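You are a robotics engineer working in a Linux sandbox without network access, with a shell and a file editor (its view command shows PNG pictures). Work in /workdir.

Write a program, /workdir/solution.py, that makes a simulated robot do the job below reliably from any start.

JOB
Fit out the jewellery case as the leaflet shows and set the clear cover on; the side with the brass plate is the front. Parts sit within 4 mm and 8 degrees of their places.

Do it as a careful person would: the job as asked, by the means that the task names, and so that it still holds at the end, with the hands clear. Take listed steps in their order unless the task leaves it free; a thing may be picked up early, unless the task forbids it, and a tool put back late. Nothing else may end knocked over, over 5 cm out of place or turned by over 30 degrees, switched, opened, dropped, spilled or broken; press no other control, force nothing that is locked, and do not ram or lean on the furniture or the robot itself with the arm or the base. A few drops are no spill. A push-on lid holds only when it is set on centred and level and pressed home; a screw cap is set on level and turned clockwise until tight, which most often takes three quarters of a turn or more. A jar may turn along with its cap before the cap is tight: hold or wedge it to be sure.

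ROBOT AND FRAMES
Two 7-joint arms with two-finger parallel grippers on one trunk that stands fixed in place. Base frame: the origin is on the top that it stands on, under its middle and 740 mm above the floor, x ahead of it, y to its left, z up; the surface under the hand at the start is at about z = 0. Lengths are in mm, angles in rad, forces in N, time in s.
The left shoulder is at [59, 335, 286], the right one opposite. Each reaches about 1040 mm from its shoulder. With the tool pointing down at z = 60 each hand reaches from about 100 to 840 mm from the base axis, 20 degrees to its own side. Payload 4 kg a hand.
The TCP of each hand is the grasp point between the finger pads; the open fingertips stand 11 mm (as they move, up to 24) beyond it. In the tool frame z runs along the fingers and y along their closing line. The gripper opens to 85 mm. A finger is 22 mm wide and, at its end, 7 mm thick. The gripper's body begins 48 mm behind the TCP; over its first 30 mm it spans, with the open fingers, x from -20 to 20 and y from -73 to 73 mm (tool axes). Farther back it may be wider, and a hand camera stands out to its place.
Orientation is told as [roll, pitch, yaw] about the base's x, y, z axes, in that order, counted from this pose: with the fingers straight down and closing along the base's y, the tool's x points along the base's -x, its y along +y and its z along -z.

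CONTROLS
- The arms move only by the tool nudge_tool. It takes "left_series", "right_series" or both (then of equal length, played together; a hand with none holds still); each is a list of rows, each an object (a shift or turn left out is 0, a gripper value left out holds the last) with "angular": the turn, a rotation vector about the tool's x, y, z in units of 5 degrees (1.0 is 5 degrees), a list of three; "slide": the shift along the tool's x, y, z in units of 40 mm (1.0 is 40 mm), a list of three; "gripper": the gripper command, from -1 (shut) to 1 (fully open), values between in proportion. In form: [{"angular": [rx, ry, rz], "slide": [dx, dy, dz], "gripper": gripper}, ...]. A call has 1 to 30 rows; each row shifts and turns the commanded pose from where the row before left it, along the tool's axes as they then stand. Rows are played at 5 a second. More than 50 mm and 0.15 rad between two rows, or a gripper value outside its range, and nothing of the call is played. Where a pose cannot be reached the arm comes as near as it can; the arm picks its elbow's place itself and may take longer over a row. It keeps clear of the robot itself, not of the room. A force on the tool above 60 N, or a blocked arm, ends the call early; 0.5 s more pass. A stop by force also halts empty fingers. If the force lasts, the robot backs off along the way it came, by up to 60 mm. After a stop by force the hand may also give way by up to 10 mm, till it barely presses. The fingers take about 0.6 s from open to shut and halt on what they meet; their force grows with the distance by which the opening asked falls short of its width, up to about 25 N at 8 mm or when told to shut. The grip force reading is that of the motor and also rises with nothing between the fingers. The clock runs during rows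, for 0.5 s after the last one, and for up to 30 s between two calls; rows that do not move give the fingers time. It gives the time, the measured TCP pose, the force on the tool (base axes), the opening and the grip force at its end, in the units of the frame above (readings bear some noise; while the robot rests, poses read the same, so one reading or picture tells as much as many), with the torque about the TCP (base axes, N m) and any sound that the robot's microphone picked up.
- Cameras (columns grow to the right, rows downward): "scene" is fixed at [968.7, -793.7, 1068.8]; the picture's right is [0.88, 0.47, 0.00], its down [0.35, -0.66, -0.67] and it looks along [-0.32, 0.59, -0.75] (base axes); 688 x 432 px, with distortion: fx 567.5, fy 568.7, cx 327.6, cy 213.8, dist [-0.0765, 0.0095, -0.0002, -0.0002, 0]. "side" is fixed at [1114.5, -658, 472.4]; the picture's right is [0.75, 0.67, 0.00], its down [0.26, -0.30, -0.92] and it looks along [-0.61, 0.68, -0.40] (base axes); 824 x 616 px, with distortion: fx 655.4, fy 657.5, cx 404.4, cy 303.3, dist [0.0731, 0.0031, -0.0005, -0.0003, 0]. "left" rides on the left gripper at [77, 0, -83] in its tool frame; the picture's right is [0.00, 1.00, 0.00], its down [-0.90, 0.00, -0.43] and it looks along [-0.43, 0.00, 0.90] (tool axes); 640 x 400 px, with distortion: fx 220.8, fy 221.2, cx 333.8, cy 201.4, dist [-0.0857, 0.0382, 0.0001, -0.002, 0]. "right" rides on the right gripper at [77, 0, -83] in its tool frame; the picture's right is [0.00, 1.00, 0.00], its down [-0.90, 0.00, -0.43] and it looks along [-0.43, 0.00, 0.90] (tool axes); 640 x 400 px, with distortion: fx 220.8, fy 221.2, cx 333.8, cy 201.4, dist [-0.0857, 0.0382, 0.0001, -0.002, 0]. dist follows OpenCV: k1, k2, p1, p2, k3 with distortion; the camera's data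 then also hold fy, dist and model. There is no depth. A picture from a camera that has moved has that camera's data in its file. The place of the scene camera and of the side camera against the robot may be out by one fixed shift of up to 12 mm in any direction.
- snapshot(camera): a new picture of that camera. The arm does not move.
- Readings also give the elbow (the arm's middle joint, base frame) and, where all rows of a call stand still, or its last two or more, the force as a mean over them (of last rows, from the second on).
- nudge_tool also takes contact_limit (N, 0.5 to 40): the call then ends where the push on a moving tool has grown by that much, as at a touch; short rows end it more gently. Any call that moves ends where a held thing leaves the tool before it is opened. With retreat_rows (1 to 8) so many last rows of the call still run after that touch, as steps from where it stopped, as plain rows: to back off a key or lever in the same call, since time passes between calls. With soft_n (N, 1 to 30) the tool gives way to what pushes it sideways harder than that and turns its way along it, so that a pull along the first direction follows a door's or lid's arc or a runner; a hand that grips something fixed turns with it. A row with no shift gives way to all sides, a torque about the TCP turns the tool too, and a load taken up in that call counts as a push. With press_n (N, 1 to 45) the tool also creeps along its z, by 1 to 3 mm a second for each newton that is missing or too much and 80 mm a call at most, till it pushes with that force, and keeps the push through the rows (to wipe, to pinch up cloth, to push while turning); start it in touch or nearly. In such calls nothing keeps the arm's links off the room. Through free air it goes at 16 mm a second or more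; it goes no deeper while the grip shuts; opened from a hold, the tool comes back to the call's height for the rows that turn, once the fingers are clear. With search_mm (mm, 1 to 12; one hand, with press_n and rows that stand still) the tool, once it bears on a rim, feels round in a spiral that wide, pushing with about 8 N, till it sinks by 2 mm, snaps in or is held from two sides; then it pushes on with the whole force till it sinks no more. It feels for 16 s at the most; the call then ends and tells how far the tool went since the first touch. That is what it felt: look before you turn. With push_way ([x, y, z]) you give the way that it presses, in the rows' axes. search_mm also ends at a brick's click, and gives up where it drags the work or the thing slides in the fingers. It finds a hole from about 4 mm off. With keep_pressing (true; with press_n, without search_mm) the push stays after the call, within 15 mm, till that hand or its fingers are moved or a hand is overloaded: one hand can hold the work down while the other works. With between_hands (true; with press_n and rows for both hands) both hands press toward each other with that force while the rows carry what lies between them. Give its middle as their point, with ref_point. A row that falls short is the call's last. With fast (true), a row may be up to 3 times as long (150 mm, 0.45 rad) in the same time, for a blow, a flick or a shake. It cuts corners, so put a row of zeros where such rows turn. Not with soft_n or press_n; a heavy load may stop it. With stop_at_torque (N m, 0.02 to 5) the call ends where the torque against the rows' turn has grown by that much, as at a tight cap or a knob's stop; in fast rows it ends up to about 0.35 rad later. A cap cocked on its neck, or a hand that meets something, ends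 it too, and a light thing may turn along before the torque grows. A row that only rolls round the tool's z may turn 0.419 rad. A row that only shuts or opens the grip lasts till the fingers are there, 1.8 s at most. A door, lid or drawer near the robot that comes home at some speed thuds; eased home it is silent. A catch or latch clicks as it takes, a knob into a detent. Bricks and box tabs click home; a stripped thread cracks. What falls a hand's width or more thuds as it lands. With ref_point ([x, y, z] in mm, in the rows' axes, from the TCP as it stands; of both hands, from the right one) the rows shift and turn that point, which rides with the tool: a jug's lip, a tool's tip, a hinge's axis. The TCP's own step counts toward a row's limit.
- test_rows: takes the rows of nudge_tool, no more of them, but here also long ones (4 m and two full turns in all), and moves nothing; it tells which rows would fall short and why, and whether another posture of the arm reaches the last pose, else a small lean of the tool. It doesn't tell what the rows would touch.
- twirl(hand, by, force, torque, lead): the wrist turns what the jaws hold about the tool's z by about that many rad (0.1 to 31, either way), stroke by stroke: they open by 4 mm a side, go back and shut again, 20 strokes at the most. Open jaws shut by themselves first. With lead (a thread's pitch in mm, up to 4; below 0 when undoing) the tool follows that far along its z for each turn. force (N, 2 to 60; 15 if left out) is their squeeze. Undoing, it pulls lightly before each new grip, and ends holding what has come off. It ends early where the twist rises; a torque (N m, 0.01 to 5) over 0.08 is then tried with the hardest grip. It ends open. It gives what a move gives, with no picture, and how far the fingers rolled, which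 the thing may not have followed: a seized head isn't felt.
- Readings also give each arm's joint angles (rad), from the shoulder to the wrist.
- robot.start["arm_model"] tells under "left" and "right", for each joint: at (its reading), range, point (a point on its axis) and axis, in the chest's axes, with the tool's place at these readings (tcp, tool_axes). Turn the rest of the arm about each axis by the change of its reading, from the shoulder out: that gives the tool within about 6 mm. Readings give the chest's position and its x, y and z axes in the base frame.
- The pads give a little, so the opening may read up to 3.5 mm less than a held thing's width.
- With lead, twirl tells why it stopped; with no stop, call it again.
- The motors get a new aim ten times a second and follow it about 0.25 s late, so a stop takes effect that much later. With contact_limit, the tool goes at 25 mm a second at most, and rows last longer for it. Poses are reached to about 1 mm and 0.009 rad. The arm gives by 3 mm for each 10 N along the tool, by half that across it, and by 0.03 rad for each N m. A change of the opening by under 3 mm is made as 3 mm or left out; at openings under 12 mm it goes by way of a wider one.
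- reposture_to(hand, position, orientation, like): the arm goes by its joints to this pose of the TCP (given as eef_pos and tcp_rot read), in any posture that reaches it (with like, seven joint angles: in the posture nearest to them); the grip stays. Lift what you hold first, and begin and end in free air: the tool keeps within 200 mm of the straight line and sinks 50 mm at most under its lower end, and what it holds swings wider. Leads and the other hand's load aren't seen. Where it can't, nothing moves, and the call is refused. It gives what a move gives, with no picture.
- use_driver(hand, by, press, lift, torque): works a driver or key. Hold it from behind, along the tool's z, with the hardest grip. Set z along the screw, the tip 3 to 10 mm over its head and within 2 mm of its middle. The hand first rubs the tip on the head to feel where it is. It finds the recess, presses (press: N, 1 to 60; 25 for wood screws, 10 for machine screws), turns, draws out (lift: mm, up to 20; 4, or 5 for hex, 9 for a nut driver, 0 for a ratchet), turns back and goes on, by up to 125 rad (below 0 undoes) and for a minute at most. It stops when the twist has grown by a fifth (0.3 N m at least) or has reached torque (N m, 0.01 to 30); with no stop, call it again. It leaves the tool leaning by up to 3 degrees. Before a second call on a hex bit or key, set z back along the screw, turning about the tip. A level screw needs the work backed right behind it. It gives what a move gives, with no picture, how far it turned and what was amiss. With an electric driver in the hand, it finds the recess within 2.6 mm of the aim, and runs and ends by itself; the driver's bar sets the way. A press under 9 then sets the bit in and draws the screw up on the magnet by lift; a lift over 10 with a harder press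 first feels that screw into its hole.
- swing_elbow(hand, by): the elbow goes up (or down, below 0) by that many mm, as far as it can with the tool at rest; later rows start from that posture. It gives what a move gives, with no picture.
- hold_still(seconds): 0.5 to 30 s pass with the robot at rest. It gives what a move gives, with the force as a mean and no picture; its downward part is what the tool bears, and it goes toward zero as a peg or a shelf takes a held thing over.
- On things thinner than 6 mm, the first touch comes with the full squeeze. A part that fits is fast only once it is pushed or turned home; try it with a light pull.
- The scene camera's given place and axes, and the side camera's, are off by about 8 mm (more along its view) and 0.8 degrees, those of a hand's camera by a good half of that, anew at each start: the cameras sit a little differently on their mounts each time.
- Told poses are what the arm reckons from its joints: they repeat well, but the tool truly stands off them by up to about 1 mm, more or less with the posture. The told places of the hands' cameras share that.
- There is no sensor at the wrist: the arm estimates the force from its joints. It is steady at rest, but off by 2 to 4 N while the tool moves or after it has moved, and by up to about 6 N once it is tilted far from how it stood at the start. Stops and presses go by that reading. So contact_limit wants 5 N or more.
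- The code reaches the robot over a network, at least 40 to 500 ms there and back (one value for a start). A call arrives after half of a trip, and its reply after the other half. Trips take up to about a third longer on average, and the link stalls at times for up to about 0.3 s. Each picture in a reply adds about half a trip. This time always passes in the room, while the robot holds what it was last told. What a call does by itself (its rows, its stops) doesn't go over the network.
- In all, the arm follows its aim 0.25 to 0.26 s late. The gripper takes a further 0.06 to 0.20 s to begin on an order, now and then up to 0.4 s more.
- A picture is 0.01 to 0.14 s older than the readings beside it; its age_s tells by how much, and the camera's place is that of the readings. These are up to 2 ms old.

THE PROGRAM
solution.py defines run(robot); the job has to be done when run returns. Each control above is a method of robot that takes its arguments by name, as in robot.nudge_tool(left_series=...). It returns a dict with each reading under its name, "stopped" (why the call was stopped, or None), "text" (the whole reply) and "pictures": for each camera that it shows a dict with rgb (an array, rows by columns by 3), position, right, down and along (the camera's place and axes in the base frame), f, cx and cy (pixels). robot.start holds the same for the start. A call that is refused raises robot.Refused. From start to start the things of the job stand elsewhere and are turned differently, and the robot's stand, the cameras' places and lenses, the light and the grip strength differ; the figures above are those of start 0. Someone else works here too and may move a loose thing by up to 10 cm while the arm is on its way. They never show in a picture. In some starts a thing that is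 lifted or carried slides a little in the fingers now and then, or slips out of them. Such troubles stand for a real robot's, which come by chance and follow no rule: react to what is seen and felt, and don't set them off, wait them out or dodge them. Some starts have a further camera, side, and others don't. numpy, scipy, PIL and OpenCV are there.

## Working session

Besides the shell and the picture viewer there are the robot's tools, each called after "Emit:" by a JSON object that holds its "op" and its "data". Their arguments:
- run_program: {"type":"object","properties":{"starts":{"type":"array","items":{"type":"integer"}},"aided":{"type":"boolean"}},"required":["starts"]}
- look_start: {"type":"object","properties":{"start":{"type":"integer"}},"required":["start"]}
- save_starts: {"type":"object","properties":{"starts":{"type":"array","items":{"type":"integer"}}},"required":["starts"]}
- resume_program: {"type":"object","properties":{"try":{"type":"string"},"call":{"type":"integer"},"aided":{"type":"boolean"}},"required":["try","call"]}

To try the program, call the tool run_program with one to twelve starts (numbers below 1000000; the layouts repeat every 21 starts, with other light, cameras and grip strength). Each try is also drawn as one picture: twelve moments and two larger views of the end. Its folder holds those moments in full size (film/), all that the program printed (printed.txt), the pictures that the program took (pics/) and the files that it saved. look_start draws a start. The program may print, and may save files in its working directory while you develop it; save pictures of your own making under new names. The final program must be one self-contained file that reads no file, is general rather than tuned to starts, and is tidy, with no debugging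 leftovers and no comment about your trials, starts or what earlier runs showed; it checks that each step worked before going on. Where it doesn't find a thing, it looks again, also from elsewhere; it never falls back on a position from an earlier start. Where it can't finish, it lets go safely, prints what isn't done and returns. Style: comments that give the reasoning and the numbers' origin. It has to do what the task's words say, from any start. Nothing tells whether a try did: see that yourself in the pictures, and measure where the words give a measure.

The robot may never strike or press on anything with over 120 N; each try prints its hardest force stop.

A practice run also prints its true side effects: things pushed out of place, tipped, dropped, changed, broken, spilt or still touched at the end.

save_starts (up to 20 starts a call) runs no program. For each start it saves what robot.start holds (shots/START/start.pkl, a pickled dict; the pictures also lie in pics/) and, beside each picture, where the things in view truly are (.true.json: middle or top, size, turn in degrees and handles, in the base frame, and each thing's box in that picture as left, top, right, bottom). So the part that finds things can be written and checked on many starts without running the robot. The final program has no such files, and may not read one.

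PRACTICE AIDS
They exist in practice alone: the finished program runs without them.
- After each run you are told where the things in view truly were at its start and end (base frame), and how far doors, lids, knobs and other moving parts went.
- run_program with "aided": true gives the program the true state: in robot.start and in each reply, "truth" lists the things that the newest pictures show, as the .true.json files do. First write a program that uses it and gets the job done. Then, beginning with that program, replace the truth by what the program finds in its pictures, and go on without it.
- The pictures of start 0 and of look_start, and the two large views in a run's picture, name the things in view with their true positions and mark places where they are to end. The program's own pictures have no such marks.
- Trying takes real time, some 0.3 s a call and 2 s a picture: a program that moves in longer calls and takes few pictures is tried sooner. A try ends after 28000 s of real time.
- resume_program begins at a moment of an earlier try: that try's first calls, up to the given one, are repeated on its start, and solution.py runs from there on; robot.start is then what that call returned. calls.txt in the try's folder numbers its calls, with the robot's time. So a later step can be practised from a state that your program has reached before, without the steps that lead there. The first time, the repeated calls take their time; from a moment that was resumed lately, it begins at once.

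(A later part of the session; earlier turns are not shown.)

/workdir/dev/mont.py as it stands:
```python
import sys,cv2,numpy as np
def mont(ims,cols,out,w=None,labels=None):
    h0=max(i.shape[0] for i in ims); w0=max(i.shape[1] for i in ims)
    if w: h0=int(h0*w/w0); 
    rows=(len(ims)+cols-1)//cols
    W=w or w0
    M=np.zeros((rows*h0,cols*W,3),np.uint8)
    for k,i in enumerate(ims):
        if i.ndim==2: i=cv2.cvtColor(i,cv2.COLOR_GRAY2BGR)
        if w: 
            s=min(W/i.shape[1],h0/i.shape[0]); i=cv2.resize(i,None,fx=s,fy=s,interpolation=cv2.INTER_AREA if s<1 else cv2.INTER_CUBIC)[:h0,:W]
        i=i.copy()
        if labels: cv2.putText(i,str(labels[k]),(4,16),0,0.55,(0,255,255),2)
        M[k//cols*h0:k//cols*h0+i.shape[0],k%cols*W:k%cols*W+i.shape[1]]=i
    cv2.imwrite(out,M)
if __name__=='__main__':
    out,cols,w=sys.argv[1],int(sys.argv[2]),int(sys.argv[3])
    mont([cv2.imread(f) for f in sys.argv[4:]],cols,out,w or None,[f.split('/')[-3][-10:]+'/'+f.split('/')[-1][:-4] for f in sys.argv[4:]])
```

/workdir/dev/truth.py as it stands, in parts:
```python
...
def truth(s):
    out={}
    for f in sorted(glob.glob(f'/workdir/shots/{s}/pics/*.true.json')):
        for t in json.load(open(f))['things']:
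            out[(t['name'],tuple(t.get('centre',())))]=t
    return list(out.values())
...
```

View /workdir/v/a.png

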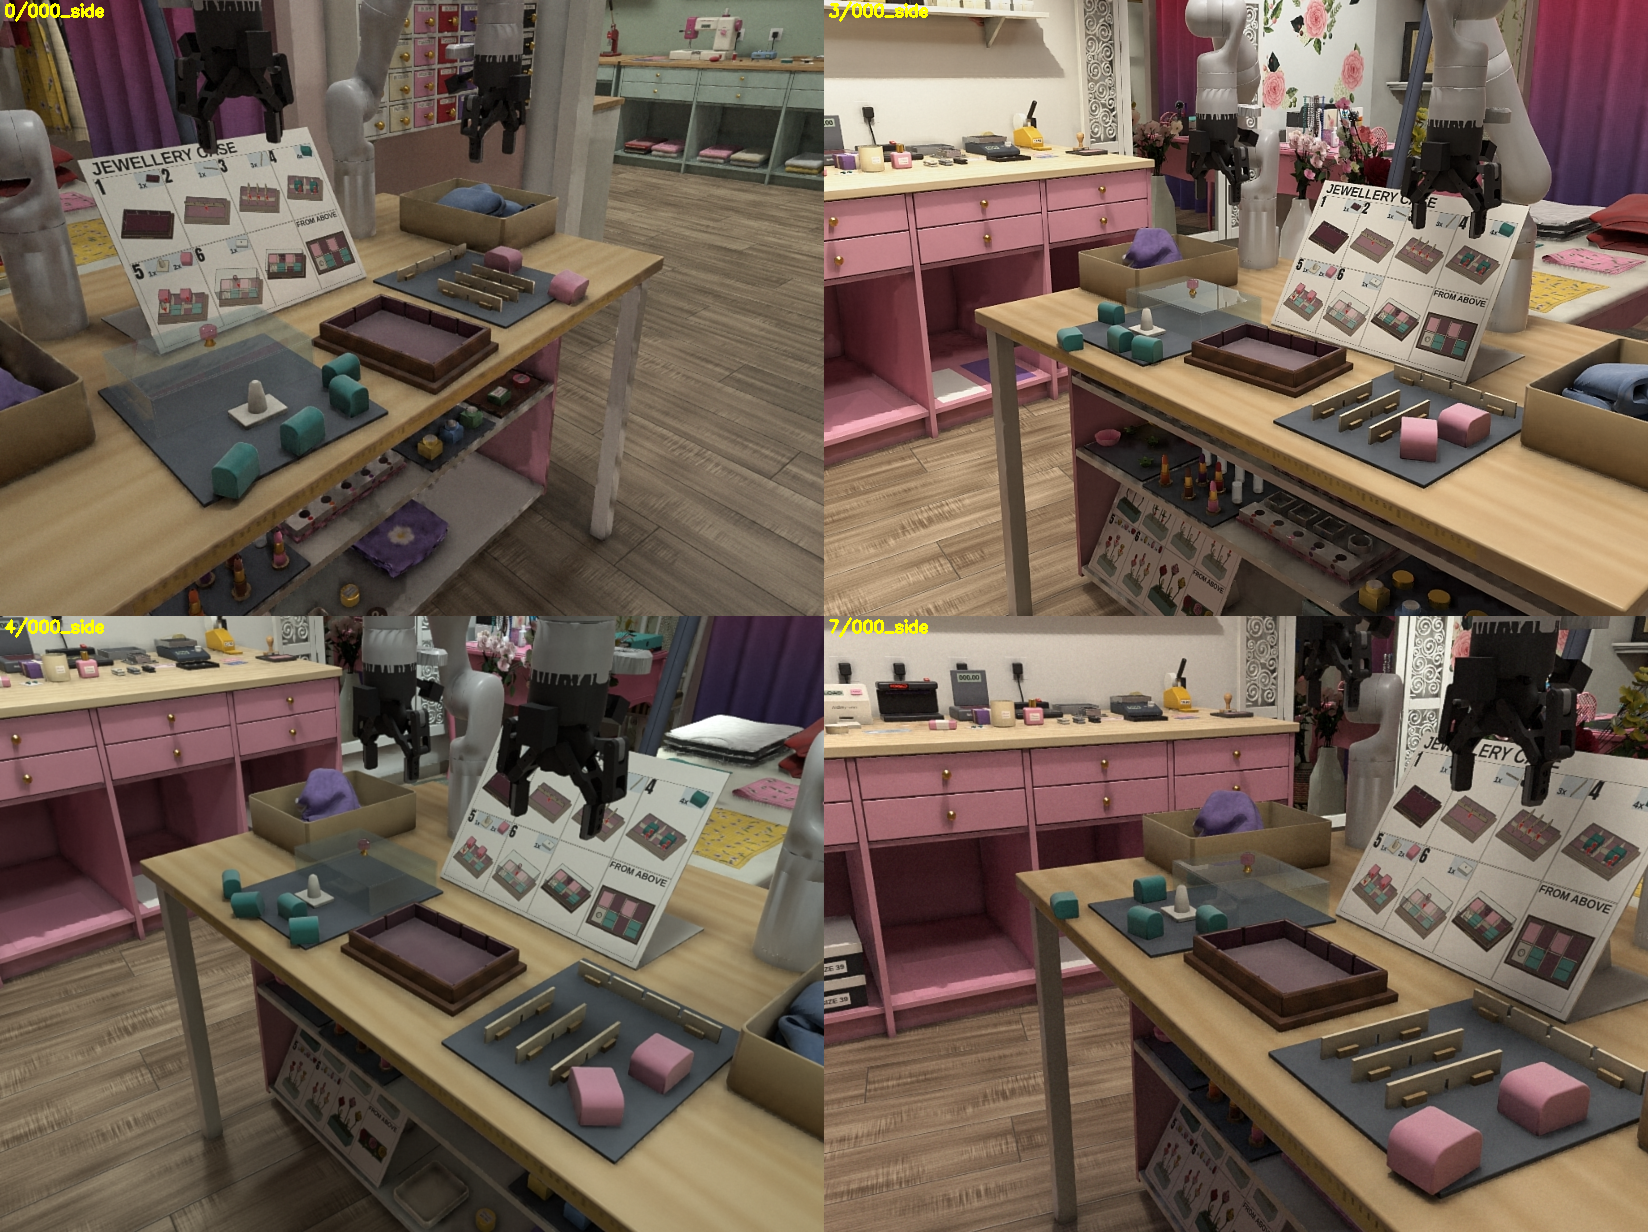

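View /workdir/v/b.png

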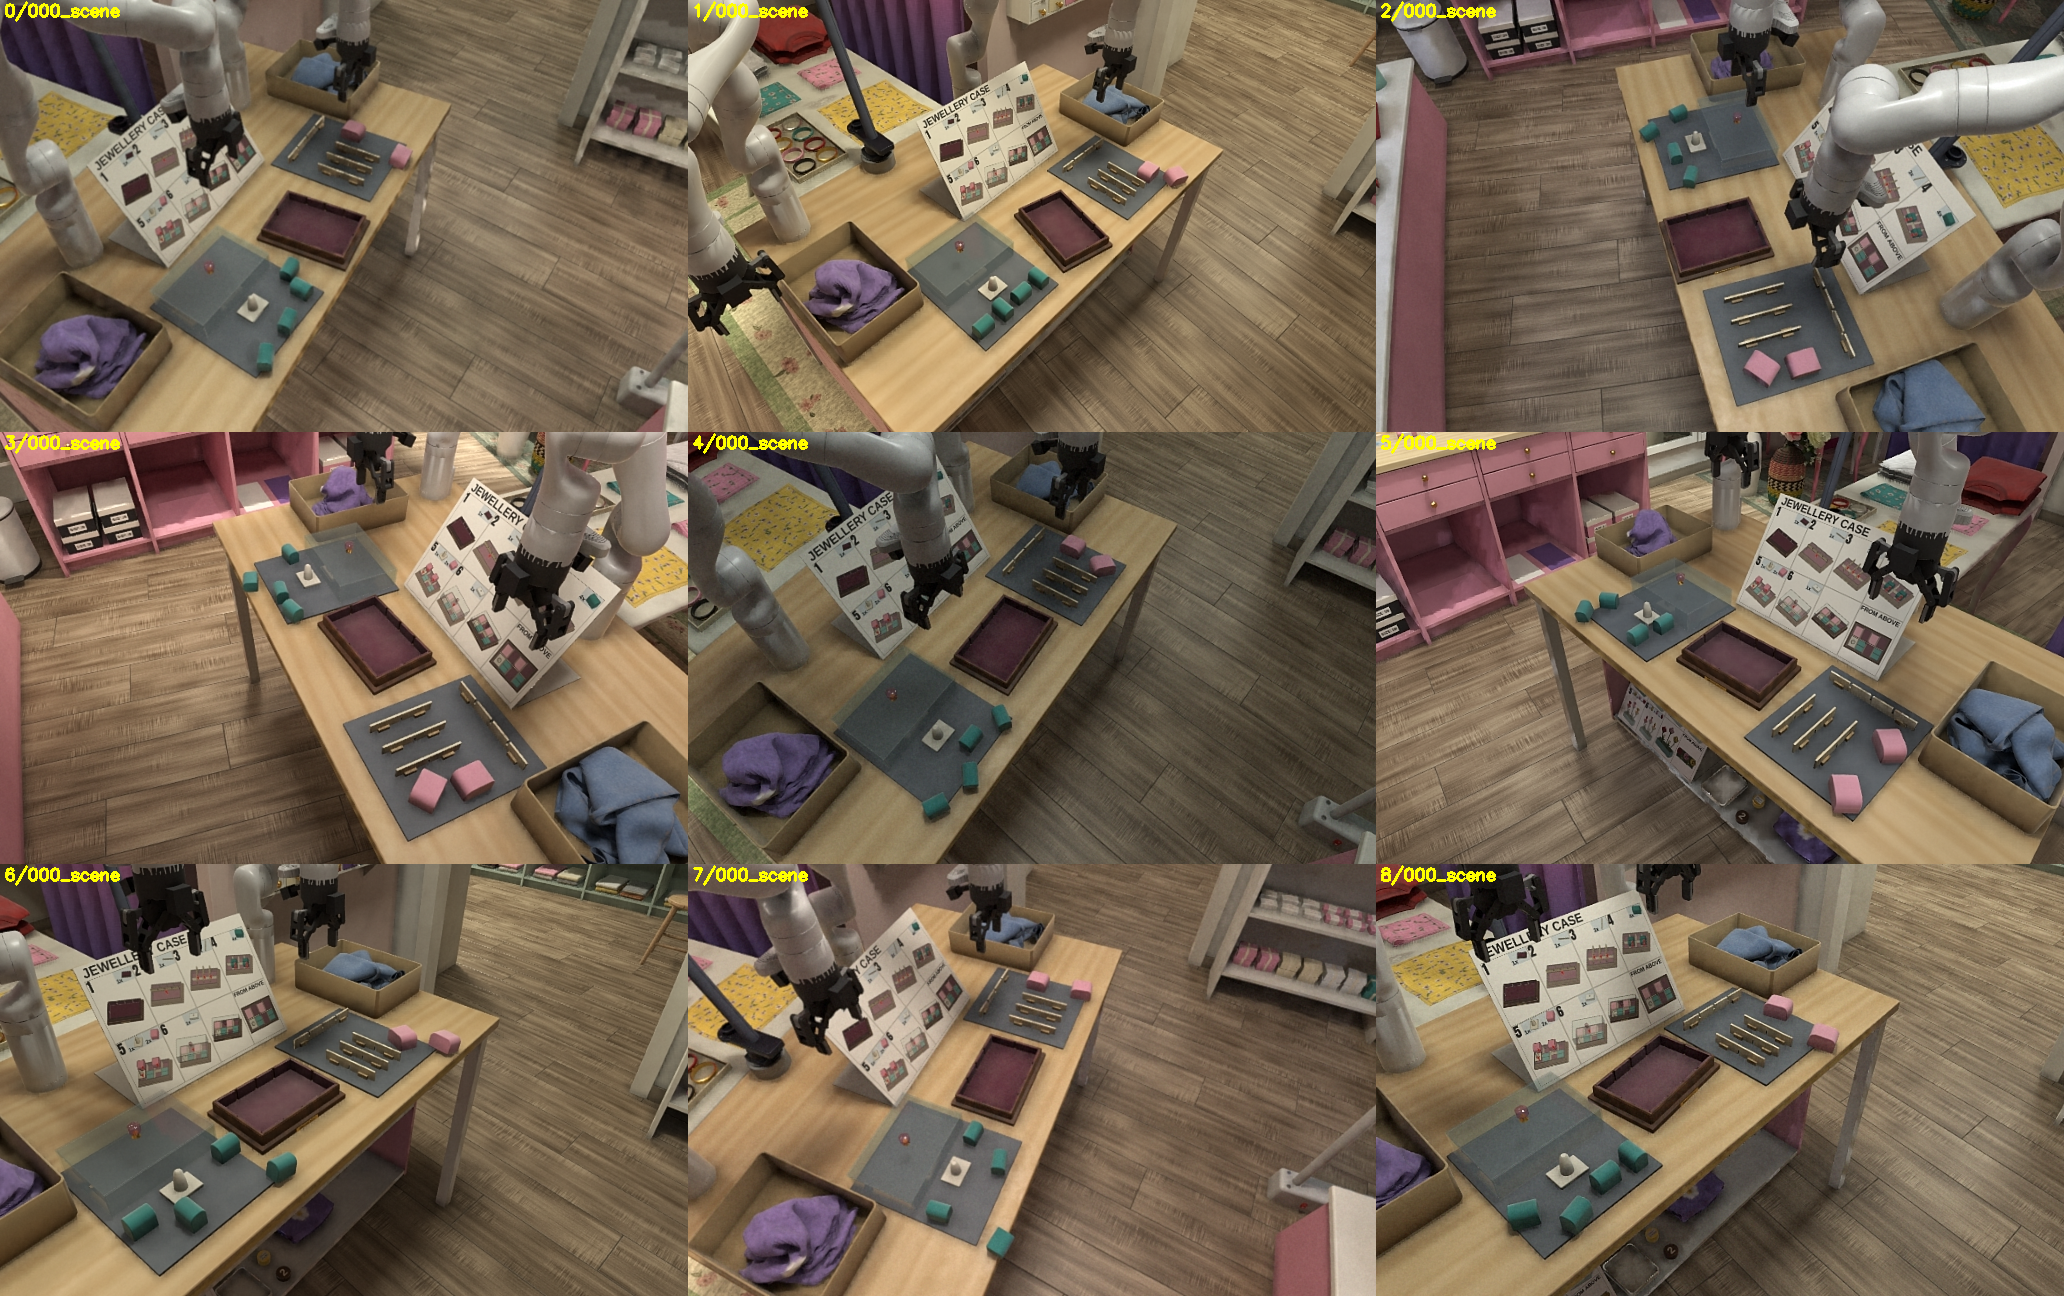

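```bash
cd /workdir; cat > dev/cam.py <<'E'
import numpy as np,cv2,pickle,json
def load(s): return pickle.load(open(f'/workdir/shots/{s}/start.pkl','rb'))
def loadpic(path):
    p=json.load(open(path[:-4]+'.json')); p['rgb']=cv2.imread(path)[:,:,::-1].copy(); return p
def proj(p,P):
    P=np.asarray(P,float); d=P-np.asarray(p['position'])
    x=d@np.asarray(p['right']);y=d@np.asarray(p['down']);z=d@np.asarray(p['along'])
    x=x/z;y=y/z;r2=x*x+y*y;k1,k2,p1,p2,k3=p['dist']
    f=1+k1*r2+k2*r2*r2+k3*r2**3
    xd=x*f+2*p1*x*y+p2*(r2+2*x*x); yd=y*f+p1*(r2+2*y*y)+2*p2*x*y
    return np.stack([p['f']*xd+p['cx'],p['fy']*yd+p['cy']],-1)
def rect(p,o,u,v,w,h,s):
    a,b=np.meshgrid((np.arange(int(w*s))+.5)/s,(np.arange(int(h*s))+.5)/s)
    P=np.asarray(o)+a[...,None]*np.asarray(u)+b[...,None]*np.asarray(v)
    q=proj(p,P).astype(np.float32)
    return cv2.remap(p['rgb'],q[...,0],q[...,1],cv2.INTER_CUBIC)[:,:,::-1]
E
cat > dev/leaf.py <<'E'
from cam import *;from truth import truth;from mont import mont
ims=[];L=[]
for s in range(0,21):
    t=[t for t in truth(s) if t['name']=='case leaflet']
    if not t: t=[t for t in truth(s+21) if t['name']=='case leaflet']
    t=t[0];d=load(s);c=np.array(t['centre']);a=np.radians(t['yaw'])
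    u=np.array([np.cos(a),np.sin(a),0]);n=np.array([np.sin(a),-np.cos(a),0])
    bot=c+n*96;bot[2]=0
    v=n*np.sin(np.radians(28))+np.array([0,0,-1])*np.cos(np.radians(28))
    ims.append(rect(d['pictures']['side'],bot-u*215-v*300,u,v,430,310,1.1));L.append(s)
mont(ims[:12],4,'../v/a.png',labels=L);mont(ims[12:],4,'../v/b.png',labels=L[12:])
E
cd dev; python3 leaf.py
```

```text
(no output)
```

View /workdir/v/a.png

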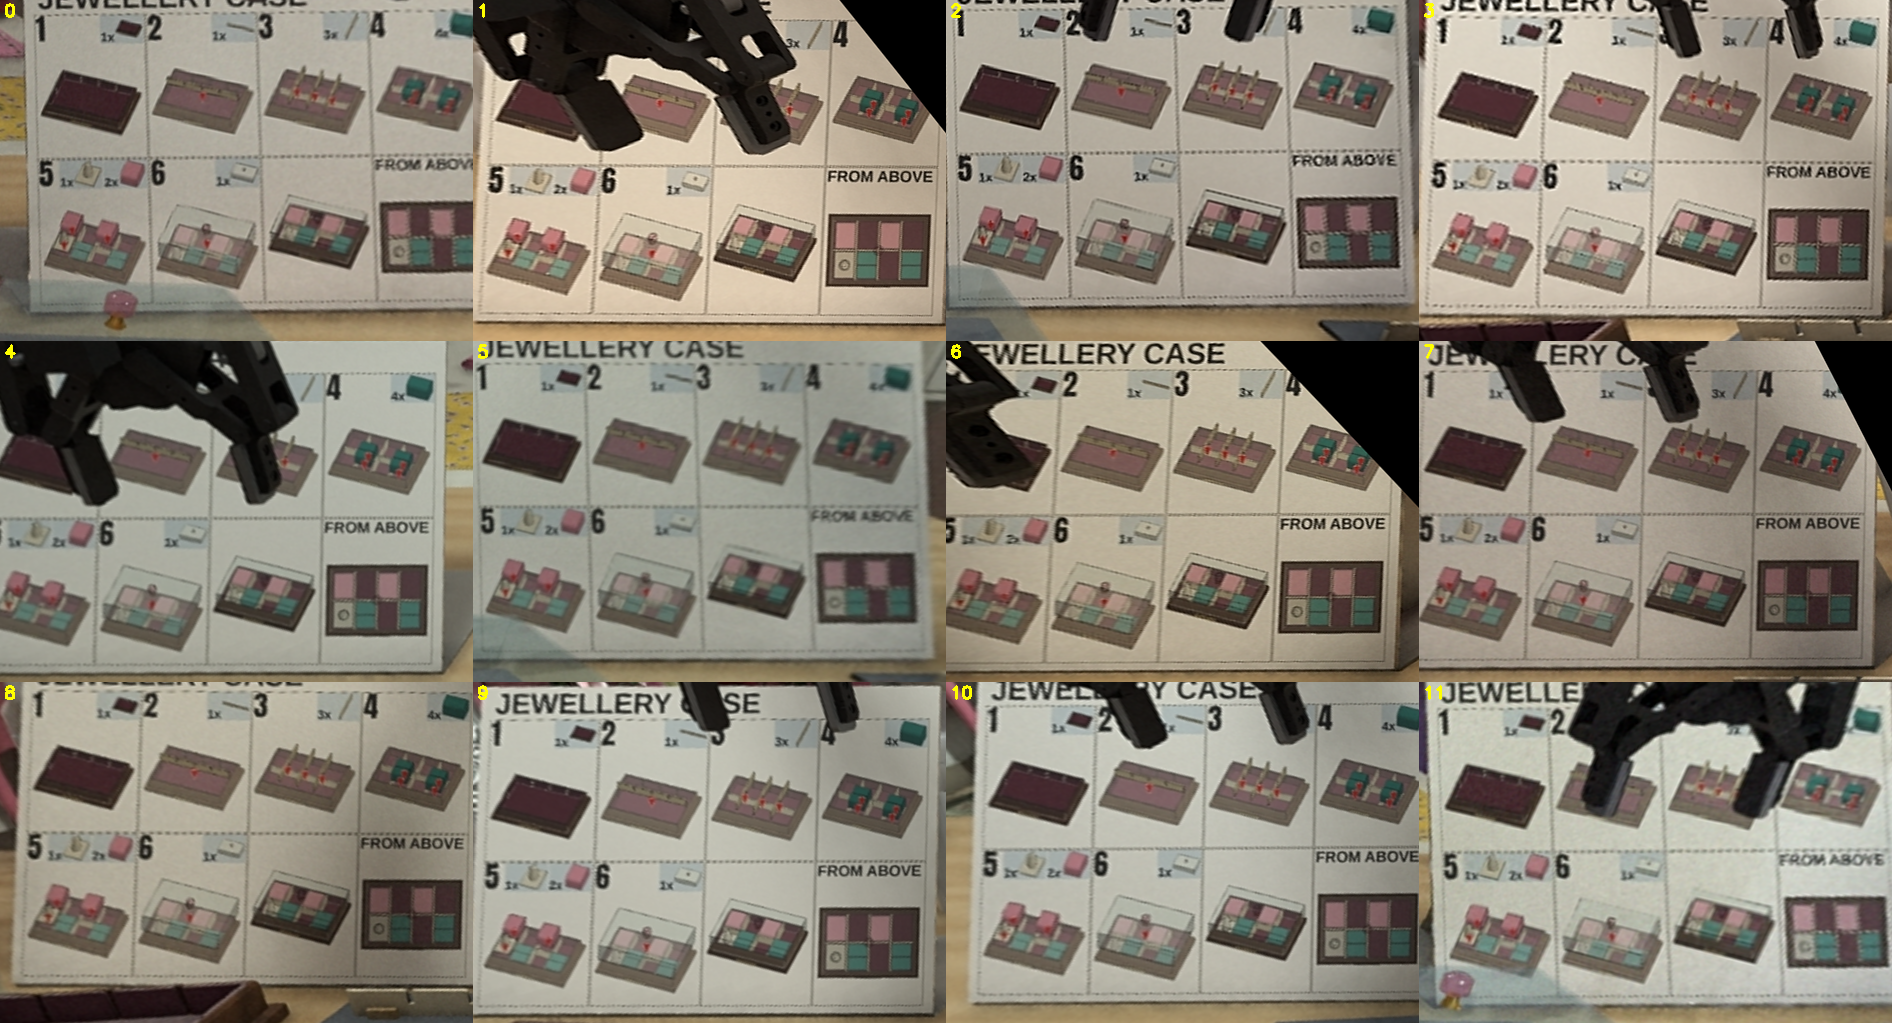

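View /workdir/v/b.png

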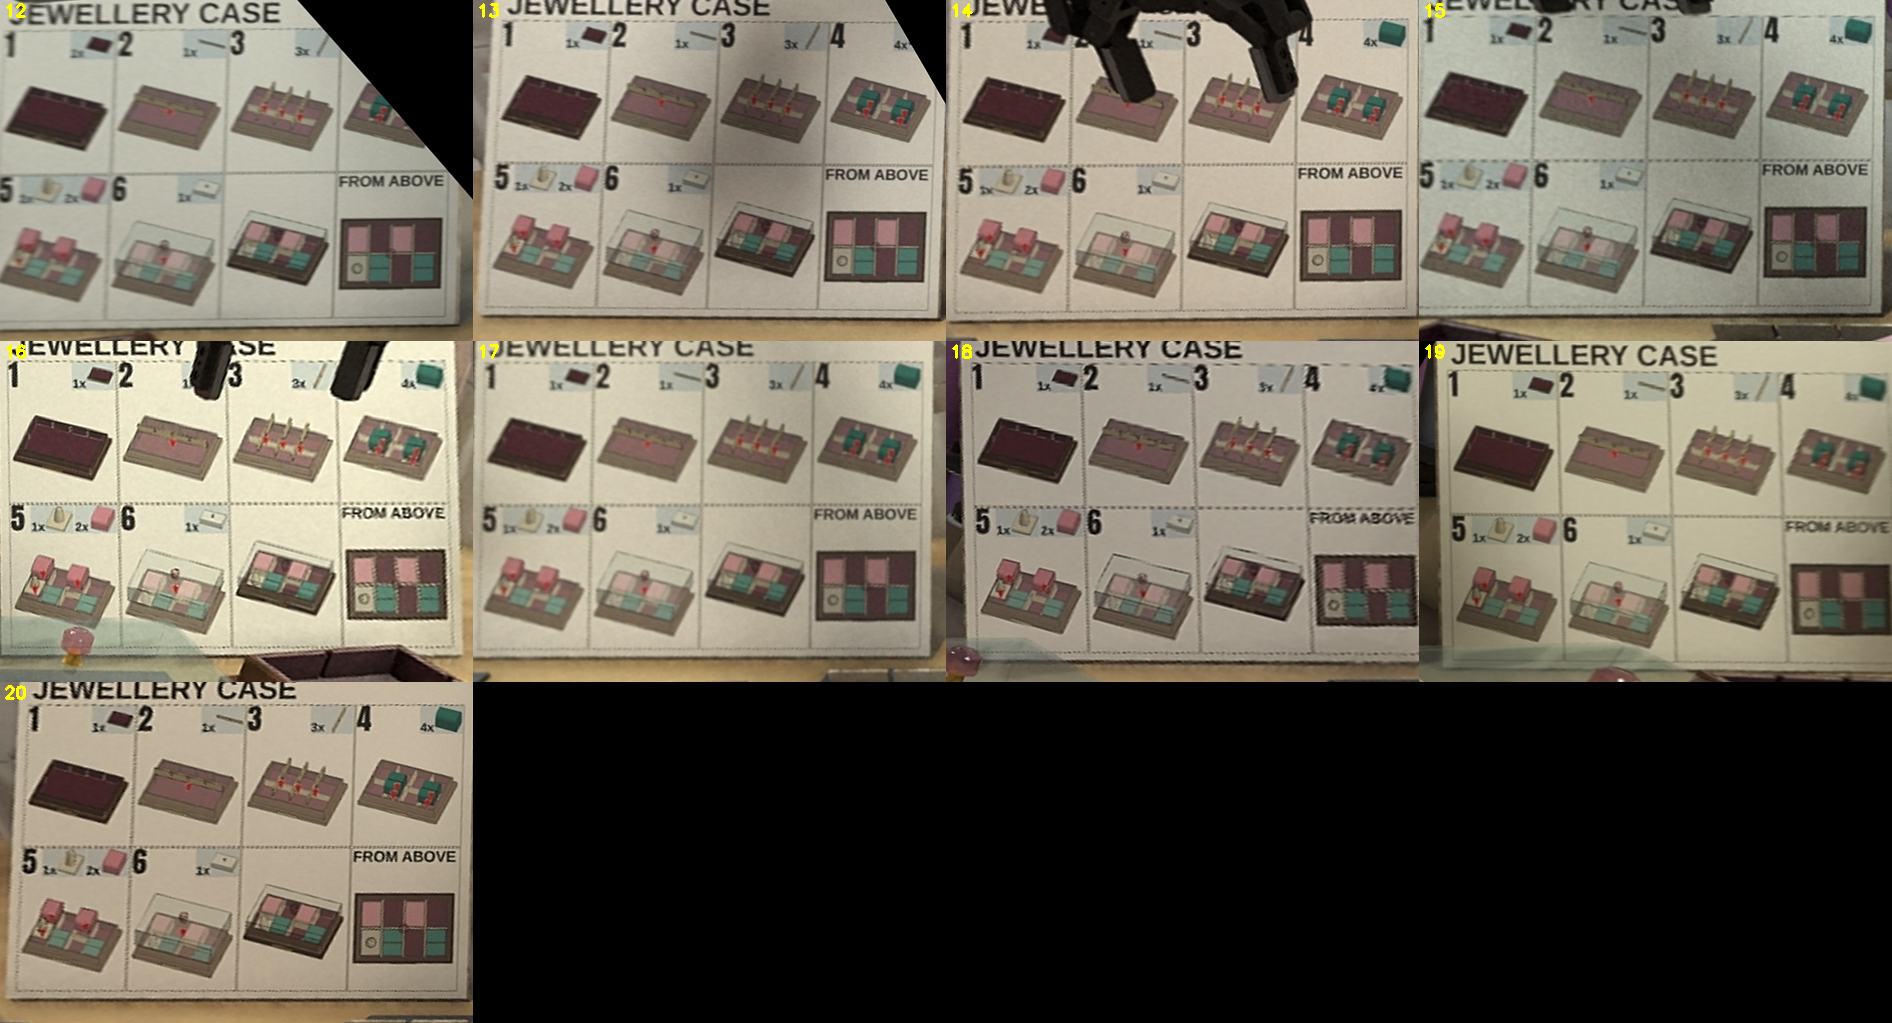

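```bash
cd /workdir; cat > dev/mlib.py <<'E'
import numpy as np, math, os, pickle
from scipy.spatial.transform import Rotation as Ro
DOWN=np.diag([-1.,1,-1])
def rot(rpy): return Ro.from_euler('xyz',rpy).as_matrix()@DOWN
def yawR(deg,pitch=0,roll=0):
    return Ro.from_euler('z',deg,degrees=True).as_matrix()@Ro.from_euler('xy',[roll,pitch],degrees=True).as_matrix()@DOWN
class B:
    def __init__(s,robot): s.r=robot; s.st=robot.start
    def pose(s,h): return np.array(s.st[h+'_eef_pos']),rot(s.st[h+'_tcp_rot'])
    def rows(s,h,p,R,grip=None,step=45,astep=0.14,frm=None):
        p0,R0=frm or s.pose(h); p=np.array(p,float)
        w=Ro.from_matrix(R0.T@R).as_rotvec()
        n=max(1,math.ceil(np.linalg.norm(p-p0)/step),math.ceil(np.linalg.norm(w)/astep))
        out=[];Rk=R0
        for k in range(n):
            row=dict(slide=list(map(float,Rk.T@(p-p0)/n/40)),angular=list(map(float,np.degrees(w/n)/5)))
            if grip is not None: row['gripper']=grip
            out.append(row);Rk=Rk@Ro.from_rotvec(w/n).as_matrix()
        return out
    def go(s,h,p,R,grip=None,step=45,**kw):
        rows=s.rows(h,p,R,grip,step)
        for i in range(0,len(rows),30):
            s.st=s.r.nudge_tool(**{h+'_series':rows[i:i+30]},**kw)
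        q,Q=s.pose(h)
        print(h,'t',s.st['clock'],'at',q,'err',np.round(q-p,2),np.round(Ro.from_matrix(Q@R.T).as_rotvec(),4),'F',s.st[h+'_ft_force'],'gap',s.st[h+'_finger_gap'],s.st[h+'_grasp_force'],'q',s.st[h+'_joint angles'],s.st['stopped'],list(s.st.get('pictures',{})))
    def snap(s,c):
        r=s.r.snapshot(camera=c); return r
E
cat > solution.py <<'E'
import sys,os
sys.path.insert(0,'/workdir/dev')
from mlib import *
def run(robot):
    print(os.getcwd(), [a for a in dir(robot) if not a.startswith('_')])
    b=B(robot)
    b.go('right',[430,-300,250],yawR(0))
    print(b.st['text'])
    r=b.snap('right'); print({k:v for k,v in r.items() if k!='pictures'})
    b.go('left',[560,-14,150],yawR(0)); b.snap('left')
    b.go('left',[560,-14,150],yawR(0))
    b.go('left',[560,-14,150],yawR(0))
    b.go('left',[520,-14,70],yawR(0)); b.snap('left')
    b.go('left',[520,-14,70],yawR(90)); b.snap('left')
    b.go('left',[520,-14,70],yawR(179)); b.snap('left')
    b.go('left',[400,-14,200],yawR(179,-20)); b.snap('left')
    b.go('left',[500,230,150],yawR(90)); b.snap('left')
    b.go('left',[500,230,70],yawR(90)); b.snap('left')
    b.go('left',[400,265,70],yawR(179)); b.snap('left')
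    b.go('left',[450,350,80],yawR(90)); b.snap('left')
    b.go('left',[450,350,250],yawR(90))
    b.go('right',[430,-263,130],yawR(0)); b.snap('right')
    b.go('right',[560,-263,100],yawR(0)); b.snap('right')
    b.go('right',[560,-263,140],yawR(90)); b.snap('right')
    b.go('right',[440,-263,140],yawR(179)); b.snap('right')
E
```

```text
(no output)
```

Emit:
{"op": "run_program", "data": {"starts": [0], "aided": true}}

```text
start 0: the program ran to its end; ended at 47 s after 31 calls; force stops 0; side effects: none; picture: runs/004_start0/film.png
truly, at the start (base frame, mm): jewellery case middle [520.0, -14.0, 19.0], turned -176.0 degrees; long divider middle [345.0, 265.0, 18.0], turned 90.0 degrees; short divider middle [495.0, 180.0, 18.0], turned 180.0 degrees; short divider middle [495.0, 230.0, 18.0], turned 180.0 degrees; short divider middle [495.0, 280.0, 18.0], turned 180.0 degrees; ring roll middle [600.0, -368.0, 25.0], turned -66.0 degrees; ring roll middle [597.0, -275.0, 25.0], turned -82.0 degrees; ring roll middle [533.0, -155.0, 25.0], turned 93.0 degrees; ring roll middle [583.0, -188.0, 25.0], turned 174.0 degrees; watch pillow middle [610.0, 318.0, 23.0], turned -178.0 degrees; watch pillow middle [450.0, 350.0, 25.0], turned 90.0 degrees; ring cone middle [509.0, -274.0, 30.0], turned 174.0 degrees; case cover middle [396.0, -263.0, 47.0], turned 84.0 degrees; divider rack middle [450.0, 265.0, 8.0], turned 90.0 degrees; cover board middle [464.0, -270.0, 3.0], turned 84.0 degrees; case leaflet middle [179.0, -61.0, 133.0], turned 89.0 degrees
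truly, at the end (base frame, mm): jewellery case middle [520.0, -14.0, 19.0], turned -176.0 degrees; long divider middle [345.0, 265.0, 18.0], turned 90.0 degrees; short divider middle [495.0, 180.0, 18.0], turned 180.0 degrees; short divider middle [495.0, 230.0, 18.0], turned 180.0 degrees; short divider middle [495.0, 280.0, 18.0], turned 180.0 degrees; ring roll middle [600.0, -368.0, 25.0], turned -66.0 degrees; ring roll middle [597.0, -275.0, 25.0], turned -82.0 degrees; ring roll middle [533.0, -155.0, 25.0], turned 93.0 degrees; ring roll middle [583.0, -188.0, 25.0], turned 174.0 degrees; watch pillow middle [610.0, 318.0, 23.0], turned -178.0 degrees; watch pillow middle [450.0, 350.0, 25.0], turned 90.0 degrees; ring cone middle [509.0, -274.0, 30.0], turned 174.0 degrees; case cover middle [396.0, -263.0, 47.0], turned 84.0 degrees; cover board middle [464.0, -270.0, 3.0], turned 84.0 degrees; divider rack middle [450.0, 265.0, 8.0], turned 90.0 degrees; blue jeans middle [269.0, 514.0, 40.0], its own corners (two of the hem, then the upper outer ends) [[400.0, 538.0, 45.0], [294.0, 614.0, 29.0], [190.0, 614.0, 6.0], [243.0, 516.0, 10.0]], the middle of its top edge [185.0, 529.0, 5.0], 22% lying open
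0.431, 1.265, 2.283] None []
left t 8.0 at [560.1 -14.  150.1] err [0.1 0.  0.1] [-0.002 -0.002  0.002] F [-1.3, 2.2, 1.8] gap 85.2 0.0 q [0.368, 0.897, -0.534, 1.079, 0.431, 1.265, 2.283] None []
left t 9.3 at [519.9 -12.9  70.5] err [-0.1  1.1  0.5] [ 0.007 -0.    -0.007] F [0.5, 1.2, 1.0] gap 85.2 0.0 q [0.384, 0.925, -0.508, 1.314, 0.475, 1.026, 2.18] None []
left t 13.2 at [520.3 -14.5  71.1] err [ 0.3 -0.5  1.1] [-0.007   0.009   0.0002] F [0.8, 0.9, 0.2] gap 85.2 0.1 q [0.571, 0.864, -0.12, 1.321, 0.099, 0.963, 0.864] None []
left t 17.2 at [519.6 -14.6  69.6] err [-0.4 -0.6 -0.4] [-0.0031 -0.0029 -0.0031] F [-1.6, 0.3, 2.4] gap 85.2 0.0 q [0.796, 0.862, 0.291, 1.346, -0.271, 0.967, -0.428] None []
left t 19.6 at [400.4 -14.5 199.8] err [ 0.4 -0.5 -0.2] [ 0.0027 -0.0071  0.0068] F [0.3, 1.5, 2.2] gap 85.2 0.1 q [0.775, 0.703, 0.218, 1.253, -0.323, 1.501, -0.506] None []
left t 23.6 at [499.7 230.  149.3] err [-0.3  0.  -0.7] [ 0.005   0.005  -0.0058] F [0.0, 0.4, 1.9] gap 85.2 0.1 q [0.173, 0.513, -0.073, 1.724, 0.049, 0.911, 1.309] None []
left t 25.5 at [500.8 228.7  70.2] err [ 0.8 -1.3  0.2] [-0.002   0.002  -0.0018] F [-1.8, 1.0, 2.5] gap 85.2 0.1 q [0.173, 0.648, -0.072, 1.805, 0.063, 0.693, 1.293] None []
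left t 29.7 at [398.8 264.5  70. ] err [-1.2 -0.5  0. ] [-0.002  -0.002   0.0069] F [0.7, 0.3, 2.1] gap 85.2 0.1 q [0.452, 0.501, 0.354, 2.176, -0.349, 0.515, 0.178] None []
left t 33.7 at [450.7 350.5  79.4] err [ 0.7  0.5 -0.6] [ 0.002  -0.     -0.0018] F [-1.1, 1.4, 0.6] gap 85.2 0.1 q [-0.117, 0.536, -0.087, 2.005, 0.082, 0.602, 1.546] None []
left t 36.0 at [449.7 350.8 250.6] err [-0.3  0.8  0.6] [-0.005  -0.005   0.0032] F [-1.5, -0.2, 2.4] gap 85.2 0.1 q [-0.168, 0.257, -0.134, 1.754, 0.031, 1.129, 1.592] None []
right t 37.6 at [ 429.8 -262.5  130.4] err [-0.2  0.5  0.4] [-0.005  0.004  0.006] F [0.1, -0.1, -1.5] gap 85.2 0.0 q [-0.311, 0.504, -0.679, 1.981, 0.438, 0.81, 2.529] None []
right t 40.5 at [ 559.4 -265.2   99.8] err [-0.6 -2.2 -0.2] [-0.    -0.005 -0.003] F [-1.8, -0.4, -2.0] gap 85.2 0.1 q [-0.234, 0.771, -0.607, 1.587, 0.515, 0.944, 2.59] None []
right t 44.5 at [ 559.2 -266.   127.5] err [ -0.8  -3.  -12.5] [-1.000e-04  7.400e-03 -5.318e-01] F [-1.1, -0.6, -2.3] gap 85.2 0.1 q [-0.417, 1.583, -2.049, 1.539, 1.593, 2.049, 3.065] None []
right t 46.3 at [ 559.1 -265.5  127.5] err [119.1  -2.5 -12.5] [-0.004   0.0047 -2.0851] F [-1.2, -0.6, -2.3] gap 85.2 0.0 q [-0.417, 1.581, -2.047, 1.539, 1.593, 2.049, 3.065] None []
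```

```bash
cd /workdir; head -c 4500 runs/004_start0/printed.txt; ls runs/004_start0 runs/004_start0/pics | head -70; head -20 runs/004_start0/calls.txt
```

```text
/workdir/runs/004_start0 ['Refused', 'start']
right t 2.1 at [ 430.4 -299.2  250. ] err [0.4 0.8 0. ] [-0.    -0.002 -0.002] F [0.5, 0.4, -1.7] gap 85.2 0.0 q [-0.536, 0.304, -0.789, 1.792, 0.236, 1.141, 2.812] None []
clock: 2.1
left_eef_pos: [486.0, 244.3, 252.4]
left_tcp_rot: [-0.002, -0.002, 0.002]
left_ft_force: [0.4, 0.5, 0.1]
left_moment: [-0.12, 0.09, -0.06]
left_finger_gap: 85.2
left_grasp_force: 0.0
left_joint angles: [-0.243, 0.421, -0.634, 1.597, 0.26, 1.206, 2.698]
left_elbow: [221.8, 377.1, 671.2]
right_eef_pos: [430.4, -299.2, 250.0]
right_tcp_rot: [0.0, -0.002, -0.002]
right_ft_force: [0.5, 0.4, -1.7]
right_moment: [-0.24, 0.43, 0.19]
right_finger_gap: 85.2
right_grasp_force: 0.0
right_joint angles: [-0.536, 0.304, -0.789, 1.792, 0.236, 1.141, 2.812]
right_elbow: [161.2, -398.1, 689.0]
right joints allow a turn about the tool's z of: [6.283, -1.222]
chest position: [0.0, 0.1, 285.8]
chest axes: [[1.0, 0.0, 0.0], [0.0, 1.0, 0.0], [0.0, 0.0, 1.0]]
{'stopped': None, 'text': 'taken', 'taken': '', 'truth': [{'name': 'jewellery case', 'centre': [520.0, -14.0, 19.0], 'size': [234.0, 164.0, 38.0], 'yaw': -176.0, 'tilt': 0, 'foot_top_z': [0.0, 38.0]}, {'name': 'long divider', 'centre': [345.0, 265.0, 18.0], 'size': [205.0, 4.0, 24.0], 'yaw': 90.0, 'tilt': 0, 'foot_top_z': [6.0, 30.0]}, {'name': 'short divider', 'centre': [495.0, 180.0, 18.0], 'size': [135.0, 4.0, 24.0], 'yaw': 180.0, 'tilt': 0, 'foot_top_z': [6.0, 30.0]}, {'name': 'short divider', 'centre': [495.0, 230.0, 18.0], 'size': [135.0, 4.0, 24.0], 'yaw': 180.0, 'tilt': 0, 'foot_top_z': [6.0, 30.0]}, {'name': 'short divider', 'centre': [495.0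, 280.0, 18.0], 'size': [135.0, 4.0, 24.0], 'yaw': 180.0, 'tilt': 0, 'foot_top_z': [6.0, 30.0]}, {'name': 'ring roll', 'centre': [600.0, -368.0, 25.0], 'size': [45.0, 30.0, 37.0], 'yaw': -66.0, 'tilt': 0, 'foot_top_z': [6.0, 43.0]}, {'name': 'ring roll', 'centre': [597.0, -275.0, 25.0], 'size': [45.0, 30.0, 37.0], 'yaw': -82.0, 'tilt': 0, 'foot_top_z': [6.0, 43.0]}, {'name': 'ring roll', 'centre': [533.0, -155.0, 25.0], 'size': [45.0, 30.0, 37.0], 'yaw': 93.0, 'tilt': 0, 'foot_top_z': [6.0, 43.0]}, {'name': 'ring roll', 'centre': [583.0, -188.0, 25.0], 'size': [45.0, 30.0, 37.0], 'yaw': 174.0, 'tilt': 0, 'foot_top_z': [6.0, 43.0]}, {'name': 'watch pillow', 'centre': [610.0, 318.0, 23.0], 'size': [45.0, 60.0, 37.0], 'yaw': -178.0, 'tilt': 13, 'foot_top_z': [0.0, 46.0]}, {'name': 'watch pillow', 'centre': [450.0, 350.0, 25.0], 'size': [45.0, 60.0, 37.0], 'yaw': 90.0, 'tilt': 0, 'foot_top_z': [6.0, 43.0]}, {'name': 'ring cone', 'centre': [509.0, -274.0, 30.0], 'size': [45.0, 60.0, 47.0], 'yaw': 174.0, 'tilt': 0, 'foot_top_z': [6.0, 53.0]}, {'name': 'case cover', 'centre': [396.0, -263.0, 47.0], 'size': [224.0, 154.0, 82.0], 'yaw': 84.0, 'tilt': 0, 'foot_top_z': [6.0, 88.0]}, {'name': 'cover board', 'centre': [464.0, -270.0, 3.0], 'size': [250.0, 300.0, 6.0], 'yaw': 84.0, 'tilt': 0, 'foot_top_z': [0.0, 6.0]}, {'name': 'divider rack', 'centre': [450.0, 265.0, 8.0], 'size': [250.0, 300.0, 15.0], 'yaw': 90.0, 'tilt': 0, 'foot_top_z': [0.0, 15.0]}, {'name': 'purple t-shirt', 'centre': [275.0, -544.0, 40.0], 'corners': [[209.0, -639.0, 13.0], [360.0, -583.0, 14.0], [343.0, -436.0, 8.0], [175.0, -517.0, 10.0]], 'top_z': 132.0, 'own_corners': [[279.0, -464.0, 6.0], [298.0, -539.0, 5.0], [177.0, -560.0, 5.0], [348.0, -484.0, 7.0]], 'lies_open': 0.17, 'neck': [223.0, -634.0, 5.0]}]}
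left t 5.1 at [559.6 -13.8 149.7] err [-0.4  0.2 -0.3] [0.002 0.    0.002] F [-1.6, 1.8, 2.0] gap 85.2 0.0 q [0.37, 0.899, -0.534, 1.075, 0.431, 1.271, 2.281] None []
left t 6.8 at [560.  -14.3 149.9] err [ 0.  -0.3 -0.1] [-0.002 -0.002  0.002] F [-1.5, 2.2, 1.8] gap 85.2 0.1 q [0.368, 0.899, -0.534, 1.079, 0.431, 1.265, 2.283] None []
left t 8.0 at [560.1 -14.  150.1] err [0.1 0.  0.1] [-0.002 -0.002  0.002] F [-1.3, 2.2, 1.8] gap 85.2 0.0 q [0.368, 0.897, -0.534, 1.079, 0.431, 1.265, 2.283] None []
left t 9.3 at [519.9 -12.9  70.5] err [-0.1  1.1  0.5] [ 0.007 -0.    -0.007] F [0.5, 1.2, 1.0] gap 85.2 0.0 q [0.384, 0.925, -0.508, 1.314, 0.475, 1.026, 2.18] None []
left t 13.2 at [520.3 -14.5  71.1] err [ 0.3 -0.5  1.1] [-0.007   0.009   0.0002] F [0.8, 0.9, 0.2] gap 85.2 0.1 q [0.571, 0.864, -0.12, 1.321, 0.099, 0.963, 0.864] None []
left t 17.2 at [519.6 -14.6  69.6] err [-0.4 -0.6 -0.4] [-0.0031 -0.0029 -0.0031] F [-1.6, 0.3, 2.4] gap 85.2 0.0 q [0.796, 0.862, 0.291, 1.346, -0.271, 0.967, -0.428] None []
left t 19.6 at [400.4 -14.5 199.8] err [ runs/004_start0:
calls.txt
film
film.png
pics
printed.txt
solution.py

runs/004_start0/pics:
000_left.json
000_left.png
000_right.json
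000_right.png
000_scene.json
000_scene.png
000_side.json
000_side.png
002_right.json
002_right.png
005_left.json
005_left.png
009_left.json
009_left.png
012_left.json
012_left.png
014_left.json
014_left.png
017_left.json
017_left.png
019_left.json
019_left.png
022_left.json
022_left.png
024_left.json
024_left.png
027_left.json
027_left.png
030_right.json
030_right.png
033_right.json
033_right.png
035_right.json
035_right.png
038_right.json
038_right.png
1 2.1 s nudge_tool
2 2.5 s snapshot
3 5.1 s nudge_tool
4 5.5 s snapshot
5 6.8 s nudge_tool
6 8.0 s nudge_tool
7 9.3 s nudge_tool
8 9.7 s snapshot
9 13.2 s nudge_tool
10 13.7 s snapshot
11 17.2 s nudge_tool
12 17.7 s snapshot
13 19.6 s nudge_tool
14 20.1 s snapshot
15 23.6 s nudge_tool
16 24.0 s snapshot
17 25.5 s nudge_tool
18 26.0 s snapshot
19 29.7 s nudge_tool
20 30.1 s snapshot
```

View /workdir/runs/004_start0/film.png

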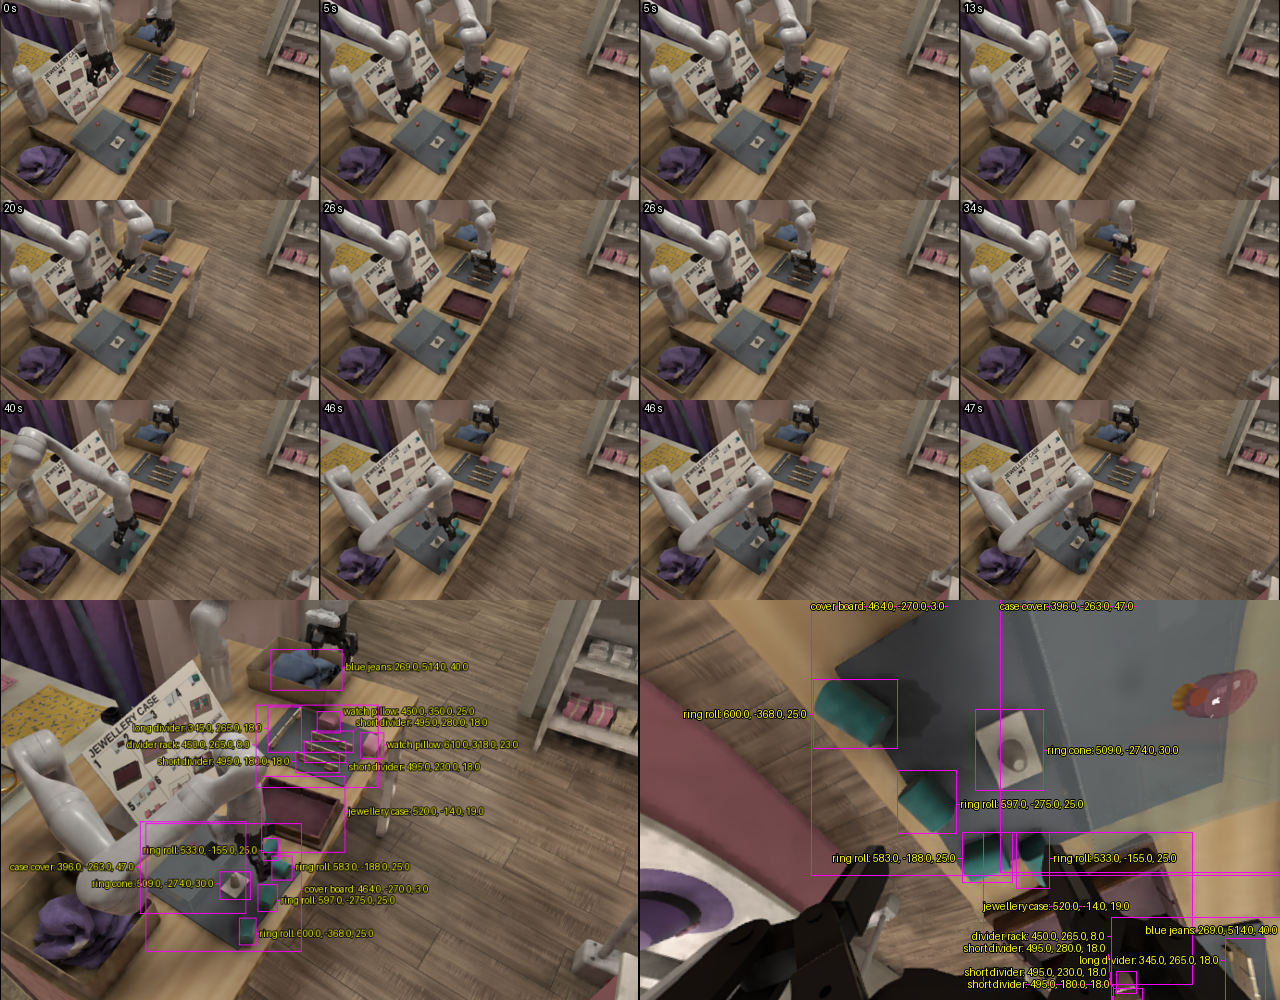

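```bash
cd /workdir; python3 dev/mont.py v/a.png 2 960 runs/004_start0/pics/{005,009,012,014}_left.png; python3 dev/mont.py v/b.png 2 960 runs/004_start0/pics/{017,022,024,027}_left.png runs/004_start0/pics/{030,033}_right.png
```

```text
(no output)
```

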